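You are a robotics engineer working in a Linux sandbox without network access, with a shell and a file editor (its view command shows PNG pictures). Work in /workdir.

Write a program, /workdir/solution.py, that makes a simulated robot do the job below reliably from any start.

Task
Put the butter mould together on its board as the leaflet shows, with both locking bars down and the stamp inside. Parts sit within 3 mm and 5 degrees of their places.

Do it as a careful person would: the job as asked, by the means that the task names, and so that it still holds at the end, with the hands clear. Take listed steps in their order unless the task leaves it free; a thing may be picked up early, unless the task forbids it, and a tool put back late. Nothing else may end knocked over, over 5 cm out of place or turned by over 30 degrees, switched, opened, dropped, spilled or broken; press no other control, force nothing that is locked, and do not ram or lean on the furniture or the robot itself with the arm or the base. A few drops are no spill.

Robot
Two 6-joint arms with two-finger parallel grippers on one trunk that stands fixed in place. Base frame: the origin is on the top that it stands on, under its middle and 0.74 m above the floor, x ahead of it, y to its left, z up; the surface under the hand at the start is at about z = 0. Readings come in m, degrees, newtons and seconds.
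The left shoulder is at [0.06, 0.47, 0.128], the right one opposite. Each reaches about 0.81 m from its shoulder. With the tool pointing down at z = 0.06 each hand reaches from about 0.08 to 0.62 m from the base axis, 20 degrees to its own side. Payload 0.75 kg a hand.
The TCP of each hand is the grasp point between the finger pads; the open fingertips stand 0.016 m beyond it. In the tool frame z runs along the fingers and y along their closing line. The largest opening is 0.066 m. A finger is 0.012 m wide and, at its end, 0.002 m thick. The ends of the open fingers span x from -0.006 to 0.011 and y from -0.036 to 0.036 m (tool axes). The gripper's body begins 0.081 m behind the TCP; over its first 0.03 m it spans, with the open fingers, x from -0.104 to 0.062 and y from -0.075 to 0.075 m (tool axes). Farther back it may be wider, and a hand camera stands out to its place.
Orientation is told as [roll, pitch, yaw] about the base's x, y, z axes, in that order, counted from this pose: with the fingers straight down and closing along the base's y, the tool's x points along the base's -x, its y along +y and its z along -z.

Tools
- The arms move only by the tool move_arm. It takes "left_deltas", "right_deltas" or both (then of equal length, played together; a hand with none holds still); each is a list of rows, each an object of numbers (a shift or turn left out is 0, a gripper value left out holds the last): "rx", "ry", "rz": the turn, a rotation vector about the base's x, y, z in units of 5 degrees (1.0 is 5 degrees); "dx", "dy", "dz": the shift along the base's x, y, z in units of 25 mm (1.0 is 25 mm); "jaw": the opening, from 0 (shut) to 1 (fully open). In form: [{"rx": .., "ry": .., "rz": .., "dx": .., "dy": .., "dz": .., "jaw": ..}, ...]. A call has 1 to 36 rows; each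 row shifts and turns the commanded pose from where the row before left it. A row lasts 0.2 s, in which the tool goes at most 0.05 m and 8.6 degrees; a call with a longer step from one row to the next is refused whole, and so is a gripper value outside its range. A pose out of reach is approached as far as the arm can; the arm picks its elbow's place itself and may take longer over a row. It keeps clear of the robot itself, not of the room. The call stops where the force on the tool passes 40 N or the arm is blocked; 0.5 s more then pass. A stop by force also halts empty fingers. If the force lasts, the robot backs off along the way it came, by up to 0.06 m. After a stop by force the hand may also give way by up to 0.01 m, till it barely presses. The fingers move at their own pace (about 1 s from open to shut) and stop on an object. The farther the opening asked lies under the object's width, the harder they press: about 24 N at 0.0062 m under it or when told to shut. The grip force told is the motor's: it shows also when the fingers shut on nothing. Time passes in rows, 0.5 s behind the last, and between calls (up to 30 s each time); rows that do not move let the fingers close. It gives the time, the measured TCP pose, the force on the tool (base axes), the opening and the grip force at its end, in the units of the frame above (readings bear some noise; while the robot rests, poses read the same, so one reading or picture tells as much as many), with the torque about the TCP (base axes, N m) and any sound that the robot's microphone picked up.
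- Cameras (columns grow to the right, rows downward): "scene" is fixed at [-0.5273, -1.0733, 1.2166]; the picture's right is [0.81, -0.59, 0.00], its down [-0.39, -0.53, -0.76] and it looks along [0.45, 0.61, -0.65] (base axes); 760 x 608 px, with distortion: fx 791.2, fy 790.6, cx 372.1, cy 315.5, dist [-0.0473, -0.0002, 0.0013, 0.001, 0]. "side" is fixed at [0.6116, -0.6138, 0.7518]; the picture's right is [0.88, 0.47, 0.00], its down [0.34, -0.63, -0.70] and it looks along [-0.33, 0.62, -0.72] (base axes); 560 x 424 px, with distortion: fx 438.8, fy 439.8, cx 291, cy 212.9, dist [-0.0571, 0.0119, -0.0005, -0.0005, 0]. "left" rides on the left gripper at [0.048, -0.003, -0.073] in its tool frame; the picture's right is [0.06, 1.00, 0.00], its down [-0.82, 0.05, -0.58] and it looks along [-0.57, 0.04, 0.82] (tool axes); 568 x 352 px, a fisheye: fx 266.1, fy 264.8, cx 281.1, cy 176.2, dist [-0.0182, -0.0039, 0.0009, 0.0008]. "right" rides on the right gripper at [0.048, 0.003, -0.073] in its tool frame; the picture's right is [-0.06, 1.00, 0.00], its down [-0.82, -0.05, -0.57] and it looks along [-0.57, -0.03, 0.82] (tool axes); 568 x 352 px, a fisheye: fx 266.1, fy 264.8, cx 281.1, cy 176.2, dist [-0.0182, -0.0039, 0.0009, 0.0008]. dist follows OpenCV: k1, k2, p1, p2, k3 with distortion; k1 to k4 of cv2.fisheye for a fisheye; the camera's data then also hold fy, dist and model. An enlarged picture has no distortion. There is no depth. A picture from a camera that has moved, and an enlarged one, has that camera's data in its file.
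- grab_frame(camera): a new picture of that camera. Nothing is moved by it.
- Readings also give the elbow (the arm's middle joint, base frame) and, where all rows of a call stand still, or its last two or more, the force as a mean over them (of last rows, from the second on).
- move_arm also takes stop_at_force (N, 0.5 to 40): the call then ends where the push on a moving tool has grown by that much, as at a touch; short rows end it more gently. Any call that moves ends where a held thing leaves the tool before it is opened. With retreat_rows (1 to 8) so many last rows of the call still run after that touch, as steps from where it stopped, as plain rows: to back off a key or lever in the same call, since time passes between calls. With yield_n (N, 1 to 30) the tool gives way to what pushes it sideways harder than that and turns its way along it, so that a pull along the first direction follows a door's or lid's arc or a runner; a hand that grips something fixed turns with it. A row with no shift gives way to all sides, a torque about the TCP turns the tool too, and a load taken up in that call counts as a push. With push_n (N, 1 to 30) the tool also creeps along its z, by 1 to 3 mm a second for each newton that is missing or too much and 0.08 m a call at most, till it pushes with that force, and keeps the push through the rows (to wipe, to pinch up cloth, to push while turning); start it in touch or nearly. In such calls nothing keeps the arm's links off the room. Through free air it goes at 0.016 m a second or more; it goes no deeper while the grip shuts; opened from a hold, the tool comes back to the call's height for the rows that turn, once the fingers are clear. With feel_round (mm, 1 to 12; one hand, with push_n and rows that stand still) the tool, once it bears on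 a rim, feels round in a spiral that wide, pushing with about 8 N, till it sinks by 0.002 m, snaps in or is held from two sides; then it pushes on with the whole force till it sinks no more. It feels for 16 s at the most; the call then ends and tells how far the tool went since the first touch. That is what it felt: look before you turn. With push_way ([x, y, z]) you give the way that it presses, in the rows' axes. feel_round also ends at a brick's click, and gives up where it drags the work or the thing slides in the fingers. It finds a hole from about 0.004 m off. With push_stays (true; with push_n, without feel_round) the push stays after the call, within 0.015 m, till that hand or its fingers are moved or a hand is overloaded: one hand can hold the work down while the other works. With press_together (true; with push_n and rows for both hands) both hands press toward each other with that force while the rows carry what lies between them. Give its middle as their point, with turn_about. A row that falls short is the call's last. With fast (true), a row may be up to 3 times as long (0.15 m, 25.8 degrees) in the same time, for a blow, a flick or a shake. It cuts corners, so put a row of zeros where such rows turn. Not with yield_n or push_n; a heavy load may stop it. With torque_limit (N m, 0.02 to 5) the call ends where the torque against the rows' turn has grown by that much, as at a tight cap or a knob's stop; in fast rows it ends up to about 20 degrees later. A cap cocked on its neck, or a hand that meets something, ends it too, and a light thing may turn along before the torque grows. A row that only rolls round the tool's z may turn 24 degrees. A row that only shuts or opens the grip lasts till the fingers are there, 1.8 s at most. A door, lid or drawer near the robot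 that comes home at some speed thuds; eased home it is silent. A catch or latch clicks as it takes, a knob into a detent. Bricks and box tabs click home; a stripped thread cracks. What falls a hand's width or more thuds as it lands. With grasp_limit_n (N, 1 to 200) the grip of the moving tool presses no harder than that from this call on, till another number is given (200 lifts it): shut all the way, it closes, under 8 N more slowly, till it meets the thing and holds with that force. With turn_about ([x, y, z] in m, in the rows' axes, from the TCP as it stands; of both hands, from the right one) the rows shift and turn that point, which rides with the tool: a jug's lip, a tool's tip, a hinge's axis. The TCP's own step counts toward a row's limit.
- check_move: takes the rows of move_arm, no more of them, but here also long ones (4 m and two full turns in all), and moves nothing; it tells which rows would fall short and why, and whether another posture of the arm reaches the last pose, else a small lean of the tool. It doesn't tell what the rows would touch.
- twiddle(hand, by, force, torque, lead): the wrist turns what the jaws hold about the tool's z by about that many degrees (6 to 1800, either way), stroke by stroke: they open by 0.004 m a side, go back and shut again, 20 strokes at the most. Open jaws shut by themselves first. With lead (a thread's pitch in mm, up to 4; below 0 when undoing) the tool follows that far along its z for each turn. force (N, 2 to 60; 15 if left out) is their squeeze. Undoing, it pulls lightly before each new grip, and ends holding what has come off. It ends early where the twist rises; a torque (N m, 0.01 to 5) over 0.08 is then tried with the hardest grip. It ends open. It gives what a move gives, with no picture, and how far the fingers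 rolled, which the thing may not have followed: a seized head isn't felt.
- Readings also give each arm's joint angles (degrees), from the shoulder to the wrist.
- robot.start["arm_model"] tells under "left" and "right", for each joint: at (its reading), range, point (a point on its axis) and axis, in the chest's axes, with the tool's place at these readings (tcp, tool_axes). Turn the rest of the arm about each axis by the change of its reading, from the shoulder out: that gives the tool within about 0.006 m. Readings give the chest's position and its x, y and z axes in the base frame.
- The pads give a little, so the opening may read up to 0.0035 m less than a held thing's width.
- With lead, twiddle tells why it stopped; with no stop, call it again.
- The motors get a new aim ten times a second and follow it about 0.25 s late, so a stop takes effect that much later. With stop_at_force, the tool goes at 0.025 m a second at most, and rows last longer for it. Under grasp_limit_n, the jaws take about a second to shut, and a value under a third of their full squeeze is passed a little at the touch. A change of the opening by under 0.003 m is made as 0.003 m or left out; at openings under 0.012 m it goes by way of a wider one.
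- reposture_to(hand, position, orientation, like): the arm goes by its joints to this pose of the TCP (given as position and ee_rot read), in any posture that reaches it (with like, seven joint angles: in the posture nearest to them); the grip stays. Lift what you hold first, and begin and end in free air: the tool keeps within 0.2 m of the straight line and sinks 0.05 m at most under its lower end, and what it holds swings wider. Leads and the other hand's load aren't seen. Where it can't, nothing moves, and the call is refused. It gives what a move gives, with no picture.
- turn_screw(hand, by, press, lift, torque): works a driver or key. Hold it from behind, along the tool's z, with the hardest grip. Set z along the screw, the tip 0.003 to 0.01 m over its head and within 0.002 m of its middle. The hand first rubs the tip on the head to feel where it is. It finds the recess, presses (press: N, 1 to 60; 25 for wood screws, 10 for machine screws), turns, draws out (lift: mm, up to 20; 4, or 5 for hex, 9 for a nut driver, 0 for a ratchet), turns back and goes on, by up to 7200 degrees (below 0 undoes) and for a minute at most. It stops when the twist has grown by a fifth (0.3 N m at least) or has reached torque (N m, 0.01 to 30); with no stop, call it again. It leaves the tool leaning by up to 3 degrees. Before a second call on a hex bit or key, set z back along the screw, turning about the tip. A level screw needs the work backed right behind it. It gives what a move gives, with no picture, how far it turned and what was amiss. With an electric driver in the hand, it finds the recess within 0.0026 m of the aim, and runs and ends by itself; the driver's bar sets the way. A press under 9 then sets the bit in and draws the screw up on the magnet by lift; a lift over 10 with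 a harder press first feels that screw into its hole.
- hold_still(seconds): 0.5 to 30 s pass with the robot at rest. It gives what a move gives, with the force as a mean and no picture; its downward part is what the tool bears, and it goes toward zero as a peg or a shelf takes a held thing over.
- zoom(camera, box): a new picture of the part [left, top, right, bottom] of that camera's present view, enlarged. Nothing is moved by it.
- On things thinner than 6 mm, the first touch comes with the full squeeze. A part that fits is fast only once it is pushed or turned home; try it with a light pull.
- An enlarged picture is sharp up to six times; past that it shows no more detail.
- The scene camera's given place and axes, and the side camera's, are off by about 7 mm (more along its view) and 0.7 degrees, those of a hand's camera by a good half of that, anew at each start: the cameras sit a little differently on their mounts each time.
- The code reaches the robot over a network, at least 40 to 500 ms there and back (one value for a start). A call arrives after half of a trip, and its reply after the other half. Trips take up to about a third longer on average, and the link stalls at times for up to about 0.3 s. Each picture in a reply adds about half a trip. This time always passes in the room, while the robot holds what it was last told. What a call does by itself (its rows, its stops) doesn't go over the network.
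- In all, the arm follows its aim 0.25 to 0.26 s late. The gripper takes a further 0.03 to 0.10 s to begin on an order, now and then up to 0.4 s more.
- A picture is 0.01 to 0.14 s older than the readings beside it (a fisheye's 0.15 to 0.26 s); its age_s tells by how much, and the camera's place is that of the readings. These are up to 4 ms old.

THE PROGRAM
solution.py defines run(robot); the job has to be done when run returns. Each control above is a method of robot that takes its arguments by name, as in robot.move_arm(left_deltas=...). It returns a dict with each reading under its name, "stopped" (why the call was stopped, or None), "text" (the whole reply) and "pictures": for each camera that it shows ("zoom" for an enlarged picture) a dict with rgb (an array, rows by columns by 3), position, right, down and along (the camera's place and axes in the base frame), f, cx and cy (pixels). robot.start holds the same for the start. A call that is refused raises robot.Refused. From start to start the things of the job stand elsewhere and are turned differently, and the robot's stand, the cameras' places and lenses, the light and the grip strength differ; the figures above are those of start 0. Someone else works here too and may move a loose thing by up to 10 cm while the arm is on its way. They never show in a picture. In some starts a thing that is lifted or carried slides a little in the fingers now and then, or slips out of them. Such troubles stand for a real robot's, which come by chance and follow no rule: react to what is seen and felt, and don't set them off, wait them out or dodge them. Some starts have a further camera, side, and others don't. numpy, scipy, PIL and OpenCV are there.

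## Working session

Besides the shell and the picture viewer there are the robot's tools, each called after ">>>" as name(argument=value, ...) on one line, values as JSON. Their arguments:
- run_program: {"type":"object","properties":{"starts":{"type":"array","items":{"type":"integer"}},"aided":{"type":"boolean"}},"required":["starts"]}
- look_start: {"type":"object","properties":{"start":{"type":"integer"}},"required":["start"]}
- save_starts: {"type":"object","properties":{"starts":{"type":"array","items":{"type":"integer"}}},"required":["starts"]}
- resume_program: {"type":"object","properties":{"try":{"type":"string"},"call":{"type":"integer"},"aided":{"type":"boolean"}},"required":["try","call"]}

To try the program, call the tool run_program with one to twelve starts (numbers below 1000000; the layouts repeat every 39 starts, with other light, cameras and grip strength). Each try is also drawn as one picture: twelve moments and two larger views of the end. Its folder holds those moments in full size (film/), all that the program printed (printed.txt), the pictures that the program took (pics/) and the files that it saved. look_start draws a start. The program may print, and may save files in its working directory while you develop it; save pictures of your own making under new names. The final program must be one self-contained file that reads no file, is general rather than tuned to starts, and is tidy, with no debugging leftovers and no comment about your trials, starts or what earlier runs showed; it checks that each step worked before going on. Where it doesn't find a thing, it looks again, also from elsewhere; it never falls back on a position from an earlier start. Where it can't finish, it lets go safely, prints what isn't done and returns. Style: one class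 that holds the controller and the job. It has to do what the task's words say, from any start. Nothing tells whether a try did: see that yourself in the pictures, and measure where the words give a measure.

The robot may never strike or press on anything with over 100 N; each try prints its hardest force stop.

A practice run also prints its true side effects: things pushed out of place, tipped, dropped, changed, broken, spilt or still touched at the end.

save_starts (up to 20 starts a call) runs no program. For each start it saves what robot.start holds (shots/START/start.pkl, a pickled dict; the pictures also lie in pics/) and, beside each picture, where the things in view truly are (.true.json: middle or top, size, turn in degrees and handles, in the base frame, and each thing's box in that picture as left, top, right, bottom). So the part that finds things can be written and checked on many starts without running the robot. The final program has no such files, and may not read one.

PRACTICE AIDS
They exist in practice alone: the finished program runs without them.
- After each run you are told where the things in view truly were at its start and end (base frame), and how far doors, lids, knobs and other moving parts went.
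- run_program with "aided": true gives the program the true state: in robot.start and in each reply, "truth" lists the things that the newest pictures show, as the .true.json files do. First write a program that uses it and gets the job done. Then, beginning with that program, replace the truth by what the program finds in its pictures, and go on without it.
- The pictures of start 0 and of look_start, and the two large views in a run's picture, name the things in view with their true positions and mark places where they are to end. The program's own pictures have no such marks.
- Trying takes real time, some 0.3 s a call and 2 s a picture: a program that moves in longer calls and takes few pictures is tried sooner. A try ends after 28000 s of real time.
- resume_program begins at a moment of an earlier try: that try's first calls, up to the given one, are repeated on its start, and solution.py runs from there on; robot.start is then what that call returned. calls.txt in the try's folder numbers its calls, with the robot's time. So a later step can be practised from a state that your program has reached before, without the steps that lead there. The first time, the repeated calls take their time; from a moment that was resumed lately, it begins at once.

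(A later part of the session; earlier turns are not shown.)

```bash
cd /workdir; cat src/f_survey.py
```

```text
    # ---- Finding the parts ----

    def cover(self, view, parts, margin=0):
        """The pixels that the parts take up, grown or shrunk by a margin in pixels."""
        mask = np.zeros(view.wood.shape, np.uint8)
        for part in parts:
            for low, high in self.models[part.kind].hull:
                uv, local = self.project(view, carry(part.T, box_points(low, high, 30 * MM)))
                if (local[:, 2] > 0.02).any():
                    cv2.fillConvexPoly(mask, cv2.convexHull(np.round(uv[local[:, 2] > 0.02]).astype(np.int32)), 1)
        return (cv2.dilate if margin > 0 else cv2.erode)(mask, np.ones((2 * abs(margin) + 1,) * 2)) > 0

    def values_at(self, view, image, points):
        uv, local = self.project(view, points)
        return sample(image.astype(np.float32), uv) * (local[..., 2] > 0.02)

    def from_above(self, view, image, height):
        """A picture's values at the cells of the map, at a height over the table."""
        return self.values_at(view, image, lattice(MAP_X, MAP_Y, [height])).reshape(len(MAP_X), -1)

    @staticmethod
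    def rectangles(evidence, length, width, least):
        """The poses, the best first, at which a rectangle of the map is filled and its surroundings are not."""
        half = int(np.hypot(length, width) / 2 / CELL) + 4
        offsets = lattice(*[np.arange(-half, half + 1) * CELL] * 2, [0])
        yaws = np.linspace(0, np.pi, int(length / CELL), endpoint=False)
        scores = []
        for yaw in yaws:
            beyond = (np.abs(carry(upright(0, 0, 0, -yaw), offsets)[:, :2]) - [length / 2, width / 2]).max(1) / CELL
            inside, ring = np.clip(-beyond, 0, 1), np.clip(1.5 - np.abs(beyond - 2), 0, 1)
            scores.append(cv2.filter2D(evidence, -1, (inside / inside.sum() - ring / ring.sum()).reshape(2 * half + 1, -1)))
        score, turn = np.max(scores, axis=0), np.argmax(scores, axis=0)
        peaks = np.argwhere((score > least) & (score == cv2.dilate(score, np.ones((9, 9)))))
        peaks = sorted(map(tuple, peaks), key=lambda peak: -score[peak])
        return [upright(MAP_X[i], MAP_Y[j], 0, yaws[turn[i, j]]) for i, j in peaks[:4]]

    def patches(self, view, size):
        """Poses on the table at which a box would fill a patch of wood that nothing known explains."""
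        image = 1.0 * (view.wood & ~self.cover(view, self.parts)) - view.table
        evidence = np.min([self.from_above(view, image, share * size[2]) for share in (0.1, 0.35, 0.65, 0.9)], axis=0)
        return self.rectangles(np.minimum(evidence, 2 * self.table - 1), size[0], size[1], 0.9)

    def guesses(self, view, part):
        """Poses on the table that a lost part may have. One that was seen before may have fallen over since."""
        model = self.models[part.kind]
        turns = [upright(0, 0, 0, turn) for turn in (0, np.pi)[:1 + (part.kind == "side")]]
        spots = self.patches(view, model.size)
        if part is self.board:
            return [max(T, T @ upright(0, 0, 0, np.pi), key=lambda way: way[:3, 0] @ part.T[:3, 0]) for T in spots]
        poses = [T @ turn for T in spots for turn in turns]
        if part.T is None:
            return poses
        centres = [raised(T, model.size[2] / 2) for T in spots[:2]]
        centres += [raised(T, model.size[1] / 2) for T in self.patches(view, model.size[[0, 2, 1]])[:2]]
        for centre, turn, sign in itertools.product(centres, turns, (-1, 1)):
            T = centre @ turn @ pose(turn=(sign * FALLEN[part.kind] * DEG, 0, 0)) @ pose(-model.middle)
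            sight = centre[:3, 3] - view.eye.T[:3, 3]
            poses.append(pose(sight * (self.grounded(part.kind, T)[2, 3] - T[2, 3]) / sight[2]) @ T)
        return poses + [self.squared(part.kind, part.T)]

    def strange_edges(self, view):
        """A picture of the edges on wood that no known part explains, as doubled directions, and of the table."""
        slopes = [cv2.Sobel(view.tones, -1, *order) / 8 for order in ((1, 0), (0, 1))]
        way = ((slopes[0] + 1j * slopes[1]) ** 2).sum(2)
        wanted = cv2.dilate(np.uint8(view.wood), np.ones((5, 5))) * ~view.robot
        for e in self.edges_of([view], self.parts):
            uv = np.round(self.project(view, carry(e.part.T, e.point))[0]).astype(np.int32)
            cv2.polylines(wanted, np.split(uv, np.flatnonzero(np.diff(e.edge)) + 1), False, 0, 5)
        sharp = cv2.morphologyEx(np.sqrt(np.abs(way)), cv2.MORPH_TOPHAT, np.ones((5, 5))) ** 2
        way = np.exp(1j * np.angle(way)) * wanted * sharp / (sharp + 9)
        return np.dstack([way.real, way.imag, view.table]).astype(np.float32)

    def likeness(self, poses, marks, views, images):
        """For each pose of a part's middle, how well the marks on its edges and inside it suit the strange edges."""
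        total = -10.0 * (self.clearance(poses, self.obstacles(), marks.core) < 0)
        for view, image in zip(views, images):
            local = inv(view.eye.T) @ poses
            turn, shift = local[:, :3, :3].transpose(0, 2, 1), local[:, None, :3, 3]
            edge, inside = marks.point @ turn + shift, marks.inside @ turn + shift
            on, within = (sample(image, p[..., :2] / np.maximum(p[..., 2:], 1e-3) * view.f + view.centre) for p in (edge, inside))
            sight = shift @ local[:, :3, :3] + marks.point
            seen = np.minimum((sight * marks.face1).sum(2), (sight * marks.face2).sum(2)) < 0
            normal = unit(np.cross(edge, marks.along @ turn)[..., :2]) @ [1, 1j]
            total += (seen * np.minimum((normal ** 2 * (on[..., :2] @ [1, -1j])).real, 1)).mean(1) - within[..., 2].mean(1)
        return total

    def swarm(self, model, seeds, count):
        """Random poses of a part's middle round the seeds, with any face down."""
        random = self.random
        seeds = random.choice(seeds, count) @ pose(model.middle)
        angles = random.normal(0, (20, 10, 40), (count, 3)) + random.integers(0, 4, (count, 3)) * [90, 0, 180]
        angles[:, 1] += 90 * (random.random(count) < 0.1)
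        angles[:, 2] += np.arctan2(seeds[:, 1, 0], seeds[:, 0, 0]) / DEG
        places = seeds[:, :2, 3] + random.normal(size=(count, 2)) * random.uniform(0.02, 0.1, (count, 1))
        return pose(np.c_[places, random.uniform(0.01, 0.1, count)], Rotation.from_euler("xyz", angles * DEG).as_rotvec())

    def hunt(self, views, part, seeds):
        """Poses near the seeds at which a part explains strange edges, bred from a swarm with one picture of each camera."""
        model, random = self.models[part.kind], self.random
        showing = [view for view in views if self.values_at(view, np.ones_like(view.wood), part.T[:3, 3] * [1, 1, 0])]
        views = {view.eye: view for view in random.permutation(showing or views)}.values()
        sharp = [self.strange_edges(view) for view in views]
        chosen = random.choice(np.flatnonzero(model.convex), 50, replace=False)
        marks = Record(point=model.point[chosen] - model.middle, along=model.along[chosen], face1=model.face1[chosen],
                       face2=model.face2[chosen], inside=random.uniform(-0.4, 0.4, (15, 3)) * model.size, core=model.core - model.middle)
        lever = np.hypot(model.size[[1, 0, 0]], model.size[[2, 2, 1]]) / 2
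        poses = self.swarm(model, seeds, 10000)
        for blur, count in HUNT:
            widths = [np.clip(blur * MM * view.f / np.linalg.norm((part.T - view.eye.T)[:3, 3]), 1, 25) for view in views]
            images = [cv2.GaussianBlur(image, (0, 0), w) * np.float32([w / 2, w / 2, 1]) for image, w in zip(sharp, widths)]
            scores = self.likeness(poses, marks, views, images)
            best = np.argsort(-scores)[:count]
            poses, scores = poses[best], scores[best]
            for _ in range(30):
                steps = random.normal(0, 1.2 * blur * MM, (count, 6)) * (random.random((count, 6)) < 0.4)
                brood = poses @ pose(steps[:, :3], steps[:, 3:] / lever)
                trial = self.likeness(brood, marks, views, images)
                poses[trial > scores], scores = brood[trial > scores], np.maximum(trial, scores)
        return list(poses[np.argsort(-scores)[:4]] @ pose(-model.middle))

    def assess(self, views, group, T):
        """Fits a part, with those that it carries, to the pictures from a guess. Gives the pose with its quality."""
        model, last = self.models[group[0].kind], group[0].T
        group = [Record(kind=part.kind, seat=part.seat, T=T if part.seat is None else T @ part.seat) for part in group]
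        edges = self.adjust(views, group, [self.tie(part, 10, group[0]) for part in group], (10, 7, 5, 3, 2, 2))
        pixels, T = [], group[0].T
        for view in views:
            known, ring = self.cover(view, self.parts, 1), self.cover(view, group, 4) & ~self.cover(view, group, 2)
            inner = self.cover(view, group, -2) & ~known & ~view.robot
            pixels.append(np.array([inner, ring, view.wood & ~known, view.table | known])[:, inner | ring])
        inner, ring, wood, ground = np.hstack(pixels)
        flaws = 0.8 * (share_of(~wood, inner) + share_of(wood, ring)) + (share_of(ground, ring) < 0.3)
        flaws += self.clearance([T], self.obstacles(), model.core)[0] < 0
        flaws += not self.on_table([T], model.middle[None], 5)[0]
        if T[2, 2] < 0.999:
            flaws += 0.02 * (T[2, 2] < -0.7) + 0.3 * min(np.linalg.norm((T - last)[:2, 3]), 0.07)
        return Record(T=T, quality=self.support(edges, group[0], np.sort(model.size)[1:].sum() * 0.4 / MM) - flaws)

    def best_fit(self, views, group, poses):
        fits = [self.assess(views, group, T) for T in poses]
        return max(fits, key=lambda fit: fit.quality, default=Record(T=group[0].T, quality=-9))

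    def search(self, views, group):
        """The best fit for a lost part. With several pictures, poses off the table are hunted for as well."""
        part = group[0]
        fits = [self.best_fit([view], group, self.guesses(view, part)) for view in views]
        if len(views) == 1:
            return fits[0]
        seeds = [fit.T for fit in fits if fit.quality > 0.3]
        if part.T is None or part is self.board:
            return self.best_fit(views, group, seeds)
        best = self.best_fit(views, group, seeds + [part.T])
        for _ in range(5):
            if best.quality < 0.9:
                best = self.best_fit(views, group, [best.T] + self.hunt(views, part, seeds + [part.T] * (len(seeds) + 1)))
        changes = [pose((shift * MM, 0, 0), (roll * DEG, 0, 0)) for shift, roll in ((0, 0), (-20, 0), (20, 0), (0, -8), (0, 8))]
        return self.best_fit(views, group, [T @ change for T in self.flips(part.kind, best.T) for change in changes])

    def discover(self, views, least):
        """Takes in the lost parts that the pictures show, the surest first."""
        while True:
            groups = [[part] + [other for other in self.lost if part is self.board and other.seat is not None]
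                      for part in {part.kind: part for part in self.lost if part.seat is None}.values()]
            fits = [(self.search(views, group), group) for group in groups]
            fit, group = max(fits, key=lambda option: option[0].quality, default=(None, None))
            if not fit or fit.quality < least:
                return
            for part in group:
                part.T = fit.T if part.seat is None else fit.T @ part.seat
            self.parts, self.lost = self.parts + group, without(self.lost, group)

    def find_seated(self, view):
        """Takes in a part that was lost above its place and has dropped into it."""
        for part in [part for part in self.lost if part.T is not None and self.board in self.parts]:
            for seat in self.free_seats(part.kind):
                trial = Record(kind=part.kind, T=self.board.T @ seat, seat=seat)
                if part in self.lost and (np.abs(gap(trial.T, part.T)) < spread((30, 30, 150), 45)).all():
                    if self.support(self.adjust([view], [trial], [self.tie(trial)], (3, 2)), trial, 30) > 0.85:
                        part.T, part.seat = trial.T, seat
                        self.parts, self.lost = self.parts + [part], without(self.lost, [part])

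    def forget(self, part):
        """Counts a part as lost, and with the board all that it carries."""
        part.seat = None
        gone = [other for other in self.parts if other is part or part is self.board and other.seat is not None]
        self.parts, self.lost = without(self.parts, gone), self.lost + gone

    def drop_absent(self, view):
        """Forgets the parts in whose place the picture shows the table."""
        for part in without(self.parts, [arm.held for arm in self.arms]):
            inner = self.cover(view, [part], -2) & ~view.robot
            if part in self.parts and inner.sum() > 150 and share_of(view.table, inner) > (0.1 if part is self.board else 0.35):
                self.forget(part)

    def align(self, view, doubt):
        """Fits a camera to the parts that are known. Gives whether it shows enough of them."""
        eye, start, parts = view.eye, view.eye.T, without(self.parts, [arm.held for arm in self.arms])
        self.turn_eye(view, parts, 3 * np.hypot(doubt[3], doubt[0] / start[2, 3]))
        edges = self.adjust([view], parts, [(eye, None, start, doubt)], WIDE_SPANS)
        aligned = sum(e.outline.sum() * (self.support(edges, e.part) > 0.6) for e in edges) > 50
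        if not aligned:
            eye.T = start
        return aligned

    def scan(self):
        """Takes a round of pictures with all cameras and searches them. Gives the views that could be placed."""
        missed = [part.T[:3, 3] * [1, 1, 0] for part in self.lost if part.T is not None and self.parts]
        close = [arm.eye for arm in self.arms if arm.eye.doubt[3] < 0.7 * DEG
                 and any(np.hypot(*(place - arm.tool[:3, 3])[:2]) < 0.15 for place in missed)]
        eyes = list(dict.fromkeys(close + self.fixed[:1] + [arm.eye for arm in self.arms] + self.fixed))
        priors, known, views = [(eye, None, eye.T, eye.doubt) for eye in eyes], list(self.parts), []
        for eye in eyes:
            if eye in self.fixed:
                balls = [(place, 0.18) for place in missed[:2]] + [((0.22, y, 0), 0.4) for y in (0, -0.3, 0.3)]
                pictures = [self.snap_around(eye, *ball) for ball in balls]
            else:
                pictures = [self.snap(eye, shares) for shares in (WIDE, NEAR)]
            for view in filter(None, pictures):
                placed = any(other.eye is eye for other in views)
                if placed or self.align(view, eye.doubt + spread(0 if known else 15, 0)) or eye in close + self.fixed[:1]:
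                    views.append(view)
                    self.drop_absent(view)
                    known = without(known, self.lost)
                    self.find_seated(view)
                    self.discover([view], 0.84)
                    ties = [self.tie(part, 1 if part in known else 30) for part in self.parts]
                    edges = self.adjust(views, self.parts, priors + ties, (5, 3, 2, 2))
        for part in without(self.parts, known + [self.board]):
            if part.seat is None and self.support(edges, part) < 0.9:
                self.forget(part)
        self.discover(views, 0.7)
        for eye in self.fixed:
            if len(self.parts) > 3 and any(view.eye is eye for view in views):
                eye.doubt = spread(1, 0.05)
        for arm in self.arms:
            if any(view.eye is arm.eye for view in views):
                self.learn_bias(arm, arm.eye.T @ inv(arm.mount))
        return views

    def find_leaflet(self, views):
        """The leaflet stands on the part of the table where the cameras see paper and none sees the table."""
        table = np.max([self.from_above(view, view.table, 0) for view in views], axis=0) > 0.5
        paper = np.max([self.from_above(view, view.paper | view.wood, 0) for view in views], axis=0)
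        outline = max(cv2.findContours(table.astype(np.uint8), cv2.RETR_EXTERNAL, cv2.CHAIN_APPROX_SIMPLE)[0], key=cv2.contourArea)
        within = cv2.fillConvexPoly(np.zeros(table.shape, np.uint8), cv2.convexHull(outline), 1)
        self.table = within.astype(np.float32)
        width, depth = LEAFLET_FOOT
        for T in self.rectangles(np.where(table, -1, paper * within).astype(np.float32), width, depth, 0.8)[:1]:
            back = np.sign(T[:2, 1] @ (T[:2, 3] - self.board.T[:2, 3]))
            front = T @ upright(0, -back * depth / 2, 0, back * np.pi / 2)
            options = np.array([front @ upright(x * MM, y * MM, 0, yaw * DEG) for x, y, yaw in lattice(
                np.arange(-12, 13, 4), np.arange(-60, 61, 5), np.arange(-3, 4))])
            score = 0
            for margin, weight in ((-5 * MM, -2), (5 * MM, 1)):
                rim = np.r_[lattice([0], np.linspace(-0.48, 0.48, 10) * width, [-margin]),
                            lattice([0], [-width / 2 - margin, width / 2 + margin], np.linspace(0.01, 0.2, 8))]
                points = carry(pose(turn=(0, LEAFLET_LEAN, 0)), rim) @ options[:, :3, :3].transpose(0, 2, 1) + options[:, None, :3, 3]
                score += weight * sum(self.values_at(view, view.table, points).sum(1) for view in views)
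            self.leaflet = options[score.argmax()]
            self.wall = upright(0, 0, 0, np.round(yaw_of(front) / (np.pi / 2)) * np.pi / 2)
            self.wall[:3, 3] = self.wall[:3, 0] * (lattice(MAP_X, MAP_Y, [0])[within.ravel() > 0] @ self.wall[:3, 0]).max()

    def stations(self):
        """Places (arm, pose) to look from: over the spots where parts were lost, then round the table."""
        places = []
        for part in [part for part in self.lost if part.T is not None][:1]:
            arm = min(self.arms, key=lambda arm: self.to_polar(arm, part.T)[1])
            bearing, distance = self.to_polar(arm, part.T)[:2]
            places += [(arm, bearing, np.clip(distance, 0.24, 0.5), roll) for roll in (0, 120 * DEG, -120 * DEG)]
        places += [(arm, -np.sign(arm.shoulder[1]) * bearing * DEG, 0.27, 0) for bearing in (50, 85, 20, 115) for arm in self.arms]
        places = [(arm, self.from_polar(arm, [bearing, distance, 0.2, roll, 0, 0])) for arm, bearing, distance, roll in places]
        return [(arm, goal) for arm, goal in places if self.stance(arm, [goal], self.obstacles(arm.held)) < 3]

    def survey(self):
        """Finds the lost parts and the leaflet, looking from more places as long as something is missing."""
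        for step, (arm, goal) in enumerate([(None, None)] * 2 + self.stations()):
            for other in without(self.arms, [arm]) if step else []:
                self.park(other)
            if arm:
                self.travel(arm, goal)
            views = self.scan()
            if self.leaflet is None and self.board in self.parts:
                self.find_leaflet(views + [self.snap(self.fixed[0], WIDE)])
            if not self.lost and (self.leaflet is not None or step):
                return
        raise RuntimeError("cannot find the " + " and the ".join(part.kind for part in self.lost))
```

```bash
cd /workdir; cat src/g_job.py src/h_act.py
```

```text
    # ---- Planning ----

    def holds(self, kind, T):
        """The ways to hold a part that rests at the pose T, with the turns in which it can then be set down.

        A part that lies flat or upside down is stood on end. One that stands on end is taken aslant
        by its faces and stood upright. Only one that stands upright on the table is taken to its place.
        """
        _, thickness, height = self.models[kind].size
        frame, width, depth, behind = pose((0, 0, GRIP_HEIGHT[kind] * MM)), GRIP_WIDTH[kind] * MM, 60 * MM, 0
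        turns, tilts, shifts, rests = (0, 180), (24, 32, 40, 48, 56), (0, -20, 20), [np.eye(4)]
        if T[2, 2] > 0.75:
            turns, tilts, depth = range(0, 360, 30 if kind == "stamp" else 180), (0, 8, 16, 24, 32), 46 * MM
            shifts = {"side": (0, -25, 25), "bar": (0, -10, 10)}.get(kind, (0,))
        elif kind == "stamp":
            turns, tilts, shifts = (90, 270), (56, 64, 72), (0,)
        elif tilt_of(T, 0) > 45 * DEG:
            rests = [self.grounded(kind, pose(turn=(0, sign * np.pi / 2, 0))) for sign in (-1, 1)]
            frame, up = pose((0, 0, height), (np.pi, 0, 0)) @ frame, np.sign(T[2, 1])
            if T[2, 2] > -0.75:
                frame = pose((0, up * (1.5 * MM - thickness / 2), height / 2), (-up * np.pi / 2, 0, 0))
                width, depth, behind, tilts = height, 30 * MM, FINGERTIP, (18, 26, 34, 40)
                shifts = {"end": (-20, 20), "bar": (0, -10, 10)}.get(kind, (0,))
        seats = T[2, 2] > 0.75 and self.plain(kind, T)
        holds = [Record(T=frame @ upright(shift * MM, 0, 0, turn * DEG) @ pose(turn=(0, tilt * DEG, 0)) @ raised(DOWN, behind),
                        cost=2 * bool(shift), width=width, depth=depth, rests=rests, seats=seats)
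                 for turn in turns for tilt in {*tilts, *np.negative(tilts)} for shift in shifts]
        boxes = [(np.eye(4), *box) for box in self.models[kind].hull]
        room = self.clearance([hold.T for hold in holds], boxes, self.hand_points[self.hand_points[:, 2] < -59 * MM])
        return [hold for hold, free in zip(holds, room)
                if free > 4 * MM and max(carry(rest @ hold.T, self.hand_points)[:, 2].min() for rest in rests) > 6 * MM]

    def presses(self, part):
        """The ways to press the shut fingertips on a part, as holds of no width."""
        holds = []
        for share in (0, -0.4, 0.4):
            above = carry(raised(part.T, 0.2), self.models[part.kind].size * [share, 0, 0.5])
            top = above - [0, 0, 0.2 * self.ray_hits(above, above - [[0, 0, 0.2]], [part])[0]]
            holds += [inv(part.T) @ upright(*top, turn) @ pose(turn=(0, tilt, 0)) @ raised(DOWN, FINGERTIP)
                      for turn, tilt in lattice(range(0, 360, 45), (0, -20, 20)) * DEG]
        return [Record(T=T, cost=0, width=0, depth=25 * MM, seats=False) for T in holds]

    def stance(self, arm, tools, boxes, load=None):
        """The cost of working at the first of the poses, coming from the others. The camera had best see the table."""
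        cost = (off_down(tools[0]) / (17 * DEG)) ** 2 + (max(off_down(tools[0] @ arm.mount) - 60 * DEG, 0) / (12 * DEG)) ** 2
        strain = max(self.strain(arm, tool) for tool in tools)
        return np.inf if strain >= 100 else cost + strain + self.crowding(self.hand_clearance(tools, boxes, load).min())

    def pick_options(self, part, T, holds=None):
        """The ways (cost, arm, hold) to take a part that rests at the pose T, the cheapest first."""
        boxes, options = self.obstacles(part), []
        for hold, arm in itertools.product(holds or self.holds(part.kind, T), self.arms):
            tools = [T @ hold.T, withdrawn(T, hold.T, 0.04 if hold.seats else hold.depth + APPROACH)]
            options.append((hold.cost + self.stance(arm, tools, boxes, finger_points(hold.width)), arm, hold))
        return sorted((option for option in options if option[0] < 60), key=lambda option: option[0])

    def best_move(self, part, options, goals, lift):
        """The cheapest (cost, arm, hold, goal) that brings the part from one of the options to one of the goals."""
        best, boxes = (np.inf, None, None, None), self.obstacles(part)
        for (cost, arm, hold), goal in itertools.product(options, goals):
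            if cost < best[0]:
                total = cost + self.stance(arm, [goal @ hold.T, withdrawn(goal, hold.T, lift)], boxes)
                best = min(best, (total, arm, hold, goal), key=lambda option: option[0])
        return best

    @staticmethod
    def seats(kind):
        """The poses on the board in which a part fills one of its places: only a side has one way round."""
        return [upright(x * MM, y * MM, z * MM, (turn + more) * DEG) for x, y, z, turn in PLACES[kind]
                for more in (0, 180)[:1 + (kind != "side")]]

    def seated(self, kind):
        return [part for part in self.parts if part.kind == kind and part.seat is not None]

    def own_seat(self, part):
        return min(self.seats(part.kind), key=lambda seat: np.abs(seat - part.seat).sum())

    def free_seats(self, kind):
        return [seat for seat in self.seats(kind)
                if all(np.linalg.norm((seat - part.seat)[:3, 3]) > 0.01 for part in self.seated(kind))]

    def wedged(self):
        return [side for side in self.seated("side") if tilt_of(side.seat) > JAMMED / 2]

    def on_table(self, poses, points, margin=10):
        """For each pose, whether the points that it carries are within the table's edges, by a margin of cells."""
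        inner = cv2.erode(self.table, np.ones((2 * margin + 1,) * 2), borderValue=0)
        cells = (np.array([carry(T, points) for T in poses])[..., :2] - [MAP_X[0], MAP_Y[0]]) / CELL
        return sample(inner, cells[..., ::-1]).min(1) > 0.5

    def haul(self, part):
        """A move that draws a part over the table, led by the fingertips on it, to where it can be taken."""
        model, boxes = self.models[part.kind], self.obstacles(part)
        middle, options = carry(part.T, model.middle), self.pick_options(part, part.T, self.presses(part))
        best = (np.inf, None, None, None)
        for distance, bearing in lattice((0.06, 0.11, 0.19), yaw_of(self.board.T) + np.arange(0, 360, 20) * DEG):
            way = upright(0, 0, 0, bearing)[:3, 0]
            path = [pose(way * share) @ part.T for share in np.arange(0, distance + MM, 0.01)]
            room = self.clearance(path, boxes, model.body)
            if room.min() > min(room[0], 10 * MM) - 2 * MM and self.on_table(path[-1:], model.body)[0]:
                leading = [option for option in options if way @ ((part.T @ option[2].T)[:3, 3] - middle) > -10 * MM]
                first = self.best_move(part, leading, path[-1:], 0.04)
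                onward = self.pick_options(part, self.squared(part.kind, path[-1])) or [(np.inf, None, None)]
                best = min(best, (first[0] + onward[0][0] + 20 * distance, *first[1:]), key=lambda option: option[0])
        return best

    def relay(self, part, options, goals, lift):
        """A move that sets the part down on a free spot, from where one of the arms gets it on toward a goal."""
        hold, body = options[0][2], self.models[part.kind].body
        cells = lattice(MAP_X, MAP_Y)[self.table.ravel() > 0]
        far = np.max([np.linalg.norm(cells - arm.shoulder[:2], axis=1) for arm in self.arms], axis=0)
        chosen = self.random.choice(np.flatnonzero(far < 0.8), 1500)
        spots = [upright(*cells[k], 0, self.random.uniform(0, 2 * np.pi)) @ hold.rests[k % len(hold.rests)] for k in chosen]
        room = self.clearance(spots, self.obstacles(part), body) * self.on_table(spots, body)
        cramped = np.maximum(0.06 - room, 0) + np.maximum((0.14 if hold.seats else 0.22) - np.hypot(*cells[chosen].T), 0)
        order = np.argsort(np.maximum(far[chosen], 0.52 if hold.seats else 0.7) + 2 * cramped)
        best = (np.inf, None, None, None)
        for index in order[room[order] > 0.02][:150]:
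            first = self.best_move(part, options, [spots[index]], 0.04)
            total = first[0] + self.crowding(room[index] / 2)
            if total < best[0]:
                onward = self.pick_options(part, spots[index]) or [(np.inf, None, None)]
                total += self.best_move(part, onward, goals, lift)[0] if spots[index][2, 2] > 0.5 else onward[0][0]
                best = min(best, (total, *first[1:]), key=lambda option: option[0])
            if best[0] < 1.5:
                break
        return best

    def plan(self, kind):
        """The next move for a part of this kind: (part, arm, hold, goal, seat). Only its last move has a seat."""
        goals, lift = [self.board.T @ seat for seat in self.free_seats(kind)], ENTRIES[kind][0][0] * MM + 0.01
        held = [(arm.held, [(0, arm, Record(**{**vars(arm.hold), "T": inv(arm.grip)}))]) for arm in self.arms if arm.held]
        loose = [part for part in self.parts if part.kind == kind and part.seat is None]
        moves = [(self.best_move(part, [option for option in options if option[2].seats], goals, lift), part, options)
                 for part, options in held or [(part, self.pick_options(part, part.T)) for part in loose]]
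        for move, part, options in sorted(moves, key=lambda item: item[0][0]):
            direct = move
            if move[0] > 6 and options:
                other = self.relay(part, options, goals, lift)
                move = other if other[0] + 5 < move[0] else move
            taking = min((option[0] for option in options if option[1:] == move[1:3]), default=np.inf)
            if taking > 15 and not held:
                other = self.haul(part)
                move = other if other[0] + 5 < taking else move
            if move[1]:
                return (part, *move[1:], inv(self.board.T) @ move[3] if move is direct else None)
        raise RuntimeError(f"no arm can bring the {kind} to its place")

    # ---- Taking and setting ----

    def confirm(self, arm, part, zooms, fixed=False):
        """Looks at a part from the hand, and makes sure that it is where it was thought to be."""
        edges = self.look(arm, part.T[:3, 3], zooms, fixed)
        if self.support(edges, part) < 0.6:
            if part is not arm.held:
                self.forget(part)
            raise LookupError(f"the {part.kind} is not where it was")
        return edges

    def check_way_round(self, part, edges):
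        """Makes sure that the part's grooves and notches are on the sides on which they were thought to be."""
        fits, poses, others = [], self.flips(part.kind, part.T), without(self.parts, [part])
        for T in poses:
            turned = Record(kind=part.kind, T=T)
            seen = [self.visible_edges(e.view, turned, others + [turned]) for e in edges if e.part is part]
            fits.append(self.support([self.match_edges(e, 2.5) for e in seen if len(e.point)], turned) - 0.05 * (T[2, 2] < -0.7))
        if max(fits) > fits[0] + 0.03:
            part.T = poses[np.argmax(fits)]
            raise LookupError(f"the {part.kind} is the other way round")

    def grasp(self, arm, part, hold):
        arrived = self.settle(arm, part.T @ hold.T, spread((1.2, 1.2, 2), 1))
        if arrived:
            self.set_fingers(arm, 0)
        if not arrived or abs(arm.opening - hold.width + 1 * MM) > 3 * MM:
            raise LookupError(f"the fingers missed the {part.kind}")

    def pick(self, arm, part, hold):
        self.travel(arm, withdrawn(part.T, hold.T, hold.depth + APPROACH), hold.width + 30 * MM)
        self.confirm(arm, part, (WIDE, NEAR))
        self.settle(arm, withdrawn(part.T, hold.T, hold.depth), spread((3, 3, 5), 1.5), hold.width + 15 * MM)
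        edges = self.confirm(arm, part, (NEAR,))
        if part.kind in ("side", "bar"):
            self.check_way_round(part, edges)
        if not hold.seats:
            self.settle(arm, withdrawn(part.T, hold.T, hold.depth - 6 * MM), spread((1, 1, 3), 1))
            self.confirm(arm, part, (NEAR, WIDE))
        try:
            self.grasp(arm, part, hold)
        except LookupError:
            arm.mishaps.append(arm.tool)
            self.forget(part)
            raise
        arm.held, arm.hold, arm.grip, arm.taken_from = part, hold, inv(arm.tool) @ part.T, part.T
        self.follow(arm, [raised(arm.tool, 0.04)])
        self.confirm(arm, part, (NEAR, WIDE))

    def unload(self, arm):
        """Takes back the push with which the hand bears on something."""
        self.send(arm, [np.r_[0, 0, np.clip(arm.force[2] / STIFFNESS, 0, 12 * MM), 0, 0, 0]])

    def release(self, arm, seat):
        """Takes the load off the part, opens the fingers a little and draws them off it."""
        self.unload(arm)
        part, arm.held = arm.held, None
        part.seat, part.T = seat, self.squared(part.kind, part.T) if seat is None else part.T
        self.set_fingers(arm, arm.hold.width + (10 if part.kind == "bar" and seat is not None else 18) * MM)
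        self.follow(arm, [withdrawn(part.T, inv(part.T) @ arm.tool, distance) for distance in (0.015, 0.05)])

    def true_seat(self, part, seat):
        """The seat's pose, moved with the grooves and notches of the sides as these really stand."""
        sides = self.seated("side")
        if part.kind == "side":
            return self.board.T @ seat
        nominal = np.array([[seat[0, 3], side.seat[1, 3], 70 * MM] for side in sides])
        actual = np.array([carry(inv(self.board.T) @ side.T @ inv(side.seat), point) for side, point in zip(sides, nominal)])
        shift, line = (actual - nominal).mean(0), actual[1] - actual[0]
        return self.board.T @ pose(seat[:3, 3] + shift * [1, 1, 0], (0, 0, -line[0] / line[1])) @ pose(-seat[:3, 3]) @ seat

    def steer(self, arm, goal, sink, gain, turns=(1, 1, 1)):
        """One step that sinks the held part and corrects its place and its turn toward the goal."""
        T = arm.held.T
        miss = twist(T, goal)
        turn = gap(T, goal)[3:]
        turn = T[:3, :3] @ (np.sign(turn) * np.clip(0.8 * (np.abs(turn) - 0.25 * DEG), 0, 2.5 * DEG) * turns)
        shift = np.r_[np.clip(gain * miss[:2], -4 * MM, 4 * MM), -sink]
        self.nudge(arm, np.r_[shift + np.cross(turn, arm.tool[:3, 3] - T[:3, 3]), turn])

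    def work_in(self, arm, seat, lead):
        """Lowers the held part along its entry, feeling sideways where it rests on a rim. Gives whether it got home."""
        part, stuck, baseline = arm.held, 0, []
        for height, shift, tilt in ENTRIES[part.kind]:
            level = 0
            for _ in range(24):
                frame = self.true_seat(part, seat) @ lead
                goal = frame @ pose((shift * MM, 0, height * MM), (0, tilt * DEG, 0)) @ inv(lead)
                miss = carry(inv(frame), part.T[:3, 3]) - [shift * MM, 0, height * MM]
                load = arm.force[2] - np.median(baseline or [arm.force[2]])
                self.trace(part, frame, lead, height, load, stuck)
                if load < 3:
                    stuck, level = 0, level + (miss[2] < 0.9 * MM)
                    if height and miss[2] < 0.9 * MM and (abs(miss[0]) < 0.8 * MM or level > 3):
                        break
                    sink = np.clip(miss[2] - 4 * MM, 2 * MM, 6 * MM) if height == 0 or miss[2] > 2 * MM else max(miss[2], 0)
                    self.steer(arm, goal, sink, 0.6)
                    if len(baseline) < 3:
                        baseline.append(arm.force[2])
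                elif height == 0 and miss[2] < 1.5 * MM:
                    return True
                elif stuck < len(SEARCH):
                    if stuck % 4 == 0 and self.support(self.look(arm, goal[:3, 3], (NEAR,)), self.board) < 0.5:
                        return False
                    goal = frame @ pose((0, SEARCH[stuck] * MM, 0)) @ inv(frame) @ goal
                    self.steer(arm, goal, np.clip((4.5 - load) / STIFFNESS, 0, 1 * MM), 1.0, (1, 0, 1))
                    stuck += 1
                else:
                    return False
            else:
                return False
        return False

    def trace(self, *a):
        pass

    def insert(self, arm, seat):
        """Sets the held part into its place and lets go of it. Gives whether that worked."""
        part = arm.held
        height, shift, tilt = ENTRIES[part.kind][0]
        lead = upright(0, 0, 0, 90 * DEG if part.kind == "stamp" else 0)
        if (inv(arm.grip) @ arm.mount)[:3, 3] @ lead[:3, 0] < 0:
            lead = lead @ upright(0, 0, 0, np.pi)

        def above(extra):
            start = lead @ pose((shift * MM, 0, height * MM + extra), (0, tilt * DEG, 0)) @ inv(lead)
            return self.true_seat(part, seat) @ start @ inv(arm.grip)

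        self.travel(arm, above(0.03))
        self.confirm(arm, self.board, (NEAR, WIDE))
        for _ in range(5):
            self.settle(arm, above(0.011), spread((2, 2, 4), 1))
            edges = self.confirm(arm, self.board, (NEAR, WIDE), fixed=True)
            if self.wedged():
                break
            if self.support(edges, part) > 0.65 and self.work_in(arm, seat, lead):
                self.steer(arm, part.T, 2.5 * MM, 0)
                self.look(arm, part.T[:3, 3], (NEAR, WIDE))
                body = self.models[part.kind].body
                if (carry(inv(self.board.T @ seat) @ part.T, body) - body)[:, 2].max() < (7 if part.kind == "stamp" else 3) * MM:
                    self.release(arm, seat)
                    return True
            self.unload(arm)
            self.follow(arm, [raised(arm.tool, above(0.011)[2, 3] - arm.tool[2, 3])], pace=8 * MM)
        return False

    def set_down(self, arm, goal):
        """Sets the held part on the table, square to it."""
        self.travel(arm, raised(goal, 0.035) @ inv(arm.grip))
        for height in (0.018, 0.01):
            self.look(arm, arm.held.T[:3, 3], (NEAR, WIDE), fixed=True)
            self.settle(arm, raised(goal, height) @ inv(arm.grip), spread((5, 5, 4), 0.8))
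        baseline = arm.force[2]
        for _ in range(14):
            self.steer(arm, goal, 2.5 * MM, 0)
            if arm.force[2] - baseline > (3.5 if arm.held.T[2, 3] - goal[2, 3] < 3 * MM else 8):
                break
        self.release(arm, None)

    def drag(self, arm, part, hold, goal):
        """Presses the shut fingertips on a part and draws it to the goal. It may turn on the way, so it is found anew."""
        self.travel(arm, withdrawn(part.T, hold.T, hold.depth + APPROACH), 0)
        self.confirm(arm, part, (NEAR, WIDE))
        self.settle(arm, withdrawn(part.T, hold.T, 5 * MM), spread(2, 2))
        self.send(arm, np.zeros((6, 6)), push_n=6)
        count = int(np.linalg.norm(twist(part.T, goal)) / (7 * MM))
        self.send(arm, [twist(part.T, goal) / count] * count, push_n=6)
        self.follow(arm, [raised(arm.tool, 0.1)], 30 * MM)
        part.T = goal
        self.forget(part)
        self.survey()

    def straighten(self, side):
        """Closes the fingers loosely round a side that has wedged aslant, so that it stands up again."""
        seat = self.own_seat(side)
        options = self.pick_options(side, self.board.T @ seat)
        if not options:
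            raise RuntimeError("no arm can straighten a side")
        _, arm, hold = options[0]
        self.park(*without(self.arms, [arm]))
        self.travel(arm, withdrawn(self.board.T @ seat, hold.T, hold.depth + APPROACH), hold.width + 30 * MM)
        for depth in (hold.depth, 0):
            self.confirm(arm, self.board, (NEAR, WIDE))
            self.settle(arm, withdrawn(self.board.T @ seat, hold.T, depth), spread((1.2, 1.2, 3), 1))
        for play in (1, 18):
            self.set_fingers(arm, hold.width + play * MM)
        self.follow(arm, [raised(arm.tool, 0.05)])
        self.confirm(arm, self.board, (NEAR, WIDE))
        if side in self.wedged():
            arm.mishaps.append(self.board.T @ seat @ hold.T)
            raise LookupError("a side still stands aslant")

    def move_part(self, kind):
        part, arm, hold, goal, seat = self.plan(kind)
        self.park(*without(self.arms, [arm]))
        if hold.width == 0:
            return self.drag(arm, part, hold, goal)
        if arm.held is None:
            self.pick(arm, part, hold)
        if seat is None:
            self.set_down(arm, goal)
        elif not self.insert(arm, seat):
            arm.mishaps.append(goal @ hold.T)
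            self.set_down(arm, self.squared(kind, arm.taken_from))
            raise LookupError(f"the {kind} did not go into its place")
        self.confirm(arm, part, (NEAR, WIDE))

    # ---- The job ----

    def draw_back(self):
        """Lifts the hands straight up and clear of the parts; an empty hand first lets go of what it may touch."""
        for arm in self.arms:
            if arm.tool[2, 3] < 0.15:
                if arm.held is None and arm.opening < 35 * MM:
                    self.set_fingers(arm, max(arm.opening + 10 * MM, 26 * MM))
                self.follow(arm, [raised(arm.tool, 0.17 - arm.tool[2, 3])], pace=10 * MM)

    def left_to_do(self):
        return [kind for kind in PLACES for part in self.parts + self.lost
                if part.kind == kind and (part.seat is None or part in self.lost)]

    def assemble(self):
        for _ in range(SETBACKS):
            try:
                self.draw_back()
                self.survey()
                while self.left_to_do():
                    if self.wedged() and not any(arm.held for arm in self.arms):
                        self.straighten(self.wedged()[0])
                    else:
                        self.move_part(self.left_to_do()[0])
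                return
            except LookupError as setback:
                print(f"Looking again: {setback}.")
        raise RuntimeError("too many setbacks")

    def put_away(self, arm):
        """Puts back what the hand still holds and takes the arm out of the way."""
        for _ in range(3):
            try:
                self.draw_back()
                if arm.held:
                    self.set_down(arm, self.squared(arm.held.kind, arm.taken_from))
                return self.park(arm)
            except (LookupError, self.robot.Refused) as trouble:
                print(f"While clearing away: {trouble}.")

    def job(self):
        try:
            for arm in self.arms:
                self.find_mount(arm)
            self.assemble()
            print("The mould is put together.")
        except (RuntimeError, self.robot.Refused) as trouble:
            print(f"Giving up: {trouble}. Not in place: {', '.join(self.left_to_do())}.")
        for arm in self.arms:
            self.put_away(arm)
```

```bash
cd /workdir; cat ed.py; awk 'length>120 {print FILENAME":"FNR": "length}' src/[a-h]_*.py | tr '\n' ' '; echo; cat src/dev.py
```

```text
def sub(f,a,b):
    s=open('/workdir/src/'+f).read(); assert a in s,(f,a); open('/workdir/src/'+f,'w').write(s.replace(a,b))
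def cut(f,start,end,new):
    s=open('/workdir/src/'+f).read(); i=s.index(start); j=len(s) if end is None else s.index(end,i); open('/workdir/src/'+f,'w').write(s[:i]+new+s[j:])
src/a_head.py:168: 127 src/c_vision.py:39: 121 src/c_vision.py:42: 121 src/c_vision.py:193: 124 src/d_motion.py:33: 129 src/d_motion.py:86: 128 src/d_motion.py:160: 126 src/d_motion.py:188: 129 src/d_motion.py:227: 127 src/d_motion.py:233: 123 src/e_look.py:23: 127 src/e_look.py:35: 123 src/e_look.py:55: 122 src/e_look.py:69: 134 src/e_look.py:82: 121 src/e_look.py:92: 131 src/f_survey.py:31: 124 src/f_survey.py:80: 130 src/f_survey.py:84: 123 src/f_survey.py:95: 122 src/f_survey.py:98: 125 src/f_survey.py:105: 137 src/f_survey.py:109: 122 src/f_survey.py:110: 124 src/f_survey.py:155: 122 src/f_survey.py:156: 128 src/f_survey.py:192: 128 src/f_survey.py:220: 122 src/f_survey.py:244: 131 src/f_survey.py:257: 134 src/f_survey.py:261: 123 src/f_survey.py:270: 131 src/f_survey.py:271: 127 src/g_job.py:25: 127 src/g_job.py:45: 125 src/g_job.py:113: 124 src/g_job.py:115: 121 src/g_job.py:132: 122 src/h_act.py:18: 129 src/h_act.py:68: 125 src/h_act.py:70: 123 src/h_act.py:96: 124 src/h_act.py:140: 129 src/h_act.py:161: 122 

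import time, pickle, os, traceback, sys, builtins
if __name__!='lib':
    import types; sys.modules['lib']=types.ModuleType('lib'); sys.modules['lib'].Record=Record; Record.__module__='lib'
KIND={'mould board':'board','grooved mould side':'side','mould end':'end','notched locking bar':'bar','butter stamp':'stamp'}
def fmt(g): return '[%6.2f %6.2f %6.2f |%6.2f %6.2f %6.2f]'%(*(g[:3]/MM),*(g[3:]/DEG))
def true_things(start):
    import json,glob
    th={}
    for f in glob.glob(f'/workdir/shots/{start%39}/pics/*.true.json'):
        for t in json.load(open(f))['things']: th[(t['name'],tuple(t['centre']))]=t
    return list(th.values())
def true_parts(things):
    return [Record(kind=KIND[t['name']],seat=None,T=upright(*t['centre'][:2],0,(t['yaw']+(90 if KIND[t['name']] in('end','bar') else 0))*DEG)) for t in things if t['name'] in KIND]
def true_leaflet(things):
    for t in things:
        if 'leaflet' in t['name']: return upright(*t['centre'][:2],0,(t['yaw']+90)*DEG)@pose((-.0965,0,0))
def overlay(view,edges):
    im=(255*np.clip(view.rgb[:,:,::-1]/255,0,1)**.7).astype('u1'); s=1.5
    im=cv2.resize(im,None,fx=s,fy=s,interpolation=cv2.INTER_CUBIC)
    for e in edges:
        if e.view is view:
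            for uv,o,f,fr in zip(e.uv,e.miss,e.found,e.free):
                c=(0,0,255) if not f else (0,255,255) if abs(o)>1 else (255,255,0) if fr else (0,255,0)
                cv2.circle(im,tuple(np.round(((uv+.5)*s-.5)*8).astype(int)),7,c,-1,cv2.LINE_AA,3)
    return im
class Spy:
    def __init__(s,robot): s.r=robot; s.start=robot.start; s.n=0; s.Refused=robot.Refused; s.last=robot.start; s.wall=0
    def __getattr__(s,k):
        def f(**a):
            s.n+=1; t=time.time(); r=getattr(s.r,k)(**a); s.wall+=time.time()-t
            if 't' in r and 'left_position' in r: s.last=r
            if __name__!='lib':
                with open('o/rec.pkl','ab') as file: pickle.dump((s.n,k,a,{**r,'pictures':{c:{x:y for x,y in p.items() if x!='rgb'} for c,p in r.get('pictures',{}).items()}}),file)
            m=re.search(r'[^\n]*\(row \d+:[^\n]*',r.get('text',''))
            if m and 'stretched' not in m[0]: open('out.txt','a').write('%4d      SHORT %s %d rows: %s\n'%(s.n,k,len(list(a.values())[0]),re.sub(r'(, \d+){3,}',' ..',m[0])[:200]))
            return r
        return f
class Dev(MouldBuilder):
    def __init__(self,robot):
        self.t0=time.time(); self.nlook=0; os.makedirs('o',exist_ok=True)
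        super().__init__(Spy(robot))
        if __name__!='lib': pickle.dump(robot.start,open('o/start.pkl','wb'))
    def P(self,*a):
        open('out.txt','a').write('%4d %4.0f '%(self.robot.n,time.time()-self.t0)+' '.join(('%.3f'%x if isinstance(x,float) else str(x)) for x in a)+'\n')
    def cheat(self):
        th=true_things(int(os.getcwd().split('start')[-1].split('_')[0]))
        self.parts=true_parts(th); self.board=[p for p in self.parts if p.kind=='board'][0]; self.leaflet=true_leaflet(th); self.lost=[]
    def look(self,arm,centre,*a,**k):
        before=arm.tool; grip=arm.grip; state=pickle.dumps((self.parts,self.board,self.arms,self.fixed)) if KEEP else None
        edges=super().look(arm,centre,*a,**k)
        views=list({id(e.view):e.view for e in edges}.values()); parts=list({id(e.part):e.part for e in edges}.values())
        self.P('  look',arm.name[0],len(views),'d',fmt(twist(before,arm.tool)),'grip '+fmt(gap(grip,arm.grip)) if arm.held else '',' '.join('%s%s%.2f'%(p.kind[:2],'*' if p is arm.held else '',self.support(edges,p)) for p in parts))
        if views:
            ims=[overlay(v,edges) for v in views]; h=max(i.shape[0] for i in ims)
            cv2.imwrite('o/%04d.jpg'%self.robot.n,np.hstack([np.pad(i,((0,h-i.shape[0]),(0,0),(0,0))) for i in ims]),[1,88])
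        if KEEP: open('o/%04d.pkl'%self.robot.n,'wb').write(state)
        return edges
    def send(self,arm,moves,opening=None,**k):
        before=arm.read
        try: super().send(arm,moves,opening,**k)
        except LookupError as e: self.P('  STOPPED',e,self.robot.last['stopped']); raise
        with open('sends.txt','a') as f:
            print(self.robot.n,arm.name[0],len(moves),*np.round(self.joint_moves(arm,twist(before,arm.read))/DEG,2),*np.round(arm.read[:3,3]*1000,1),*arm.force,arm.opening,file=f)
    def trace(self,part,frame,lead,height,load,stuck):
        self.P('   step',part.kind,'to',height,fmt(gap(frame,part.T@lead)),'load %.1f'%load,'stuck %d'%stuck if stuck else '')
    def plan(self,kind):
        pickle.dump({k:v for k,v in vars(self).items() if k not in ('robot','t0','models') and not callable(v)},open('o/state_%d.pkl'%self.robot.n,'wb'))
        r=super().plan(kind); part,arm,hold,goal,seat=r; grip=hold.T
        self.P('PLAN',kind,arm.name,'lean %.0f>%.0f'%(tilt_of(part.T@grip)/DEG,tilt_of(goal@grip)/DEG),'up',np.round(part.T[2,:3],2),np.round(grip[:3,3]*1000),'from',np.round(part.T[:2,3],3),'to',np.round(goal[:3,3],3),'DRAG' if not hold.width else 'RELAY' if seat is None else '')
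        return r
    def work_in(self,arm,seat,lead):
        n=self.robot.n; r=super().work_in(arm,seat,lead); self.P('WORK',arm.held.kind,r,'calls',self.robot.n-n); return r
    def release(self,arm,seat):
        p=arm.held
        if seat is not None: self.P('RELEASE',fmt(gap(self.board.T@seat,p.T)),arm.force,'board',np.round(self.board.T[:2,3]*1000,1))
        else: self.P('SETDOWN',np.round(p.T[2,:3],3),'low %.1f'%(carry(p.T,self.models[p.kind].body)[:,2].min()/MM),arm.force)
        super().release(arm,seat)
    def scan(self):
        views=super().scan()
        self.P('SCAN',''.join(v.eye.name[0] if v.eye.name!='side' else 'x' for v in views),'lost',[p.kind for p in self.lost],' '.join('%s(%.0f,%.0f,%.0f%s)'%(p.kind[:2],*p.T[:2,3]/MM,yaw_of(p.T)/DEG,'' if p.T[2,2]>.999 else ' up%s'%np.round(p.T[2,:3],2)) for p in self.parts if p.seat is None))
        edges=[self.match_edges(e,2.5) for e in self.edges_of(views,self.parts)]
        ims=[cv2.resize(overlay(v,edges),(700,620),interpolation=cv2.INTER_AREA) for v in views]
        while len(ims)%3: ims.append(ims[0]*0)
        cv2.imwrite('o/%04d.jpg'%self.robot.n,np.vstack([np.hstack(ims[k:k+3]) for k in range(0,len(ims),3)]),[1,88])
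        return views
    def find_in_seat(self,side,views):
        a=tilt_of(side.seat); super().find_in_seat(side,views)
        if side.kind=='stamp': self.P('INSEAT',fmt(gap(self.board.T@self.own_seat(side),side.T)))
        if abs(a-tilt_of(side.seat))>.01: self.P('LEAN',tilt_of(side.seat)/DEG,fmt(gap(self.board.T@self.own_seat(side),side.T)))
    def straighten(self,side):
        self.P('STRAIGHTEN'); super().straighten(side)
    def forget(self,part):
        self.P('FORGET',part.kind,np.round(part.T[:3,3],3)); super().forget(part)
#EXP
KEEP=False
RESUME=None
SETBACKS=8
VERBOSE=False
def run(robot):
    if RESUME:
        d=Dev.__new__(Dev); vars(d).update(pickle.load(open('/workdir/runs/%s/o/state_%d.pkl'%RESUME,'rb'))); os.makedirs('o',exist_ok=True)
        d.robot=Spy(robot); d.robot.n=RESUME[1]; d.t0=time.time(); d.models={k:d.build_model(k) for k in SHAPES}; d.find_mount=lambda arm:None
        first=[1]; survey=d.survey; back=d.draw_back
        d.draw_back=lambda:None if d.robot.n==RESUME[1] else back()
        d.survey=lambda:None if d.robot.n==RESUME[1] and not d.lost else survey()
    else: d=Dev(robot)
    def say(*a,**k):
        if 'file' not in k: d.P('SAY',*a)
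        builtins.print(*a,**k)
    globals()['print']=say
    try:
        if CHEAT: d.cheat()
        d.job()
    except Exception:
        d.P(traceback.format_exc()); print(traceback.format_exc()[-600:])
    d.P('END sim',d.robot.last['t'],'robot wall',d.robot.wall)
```

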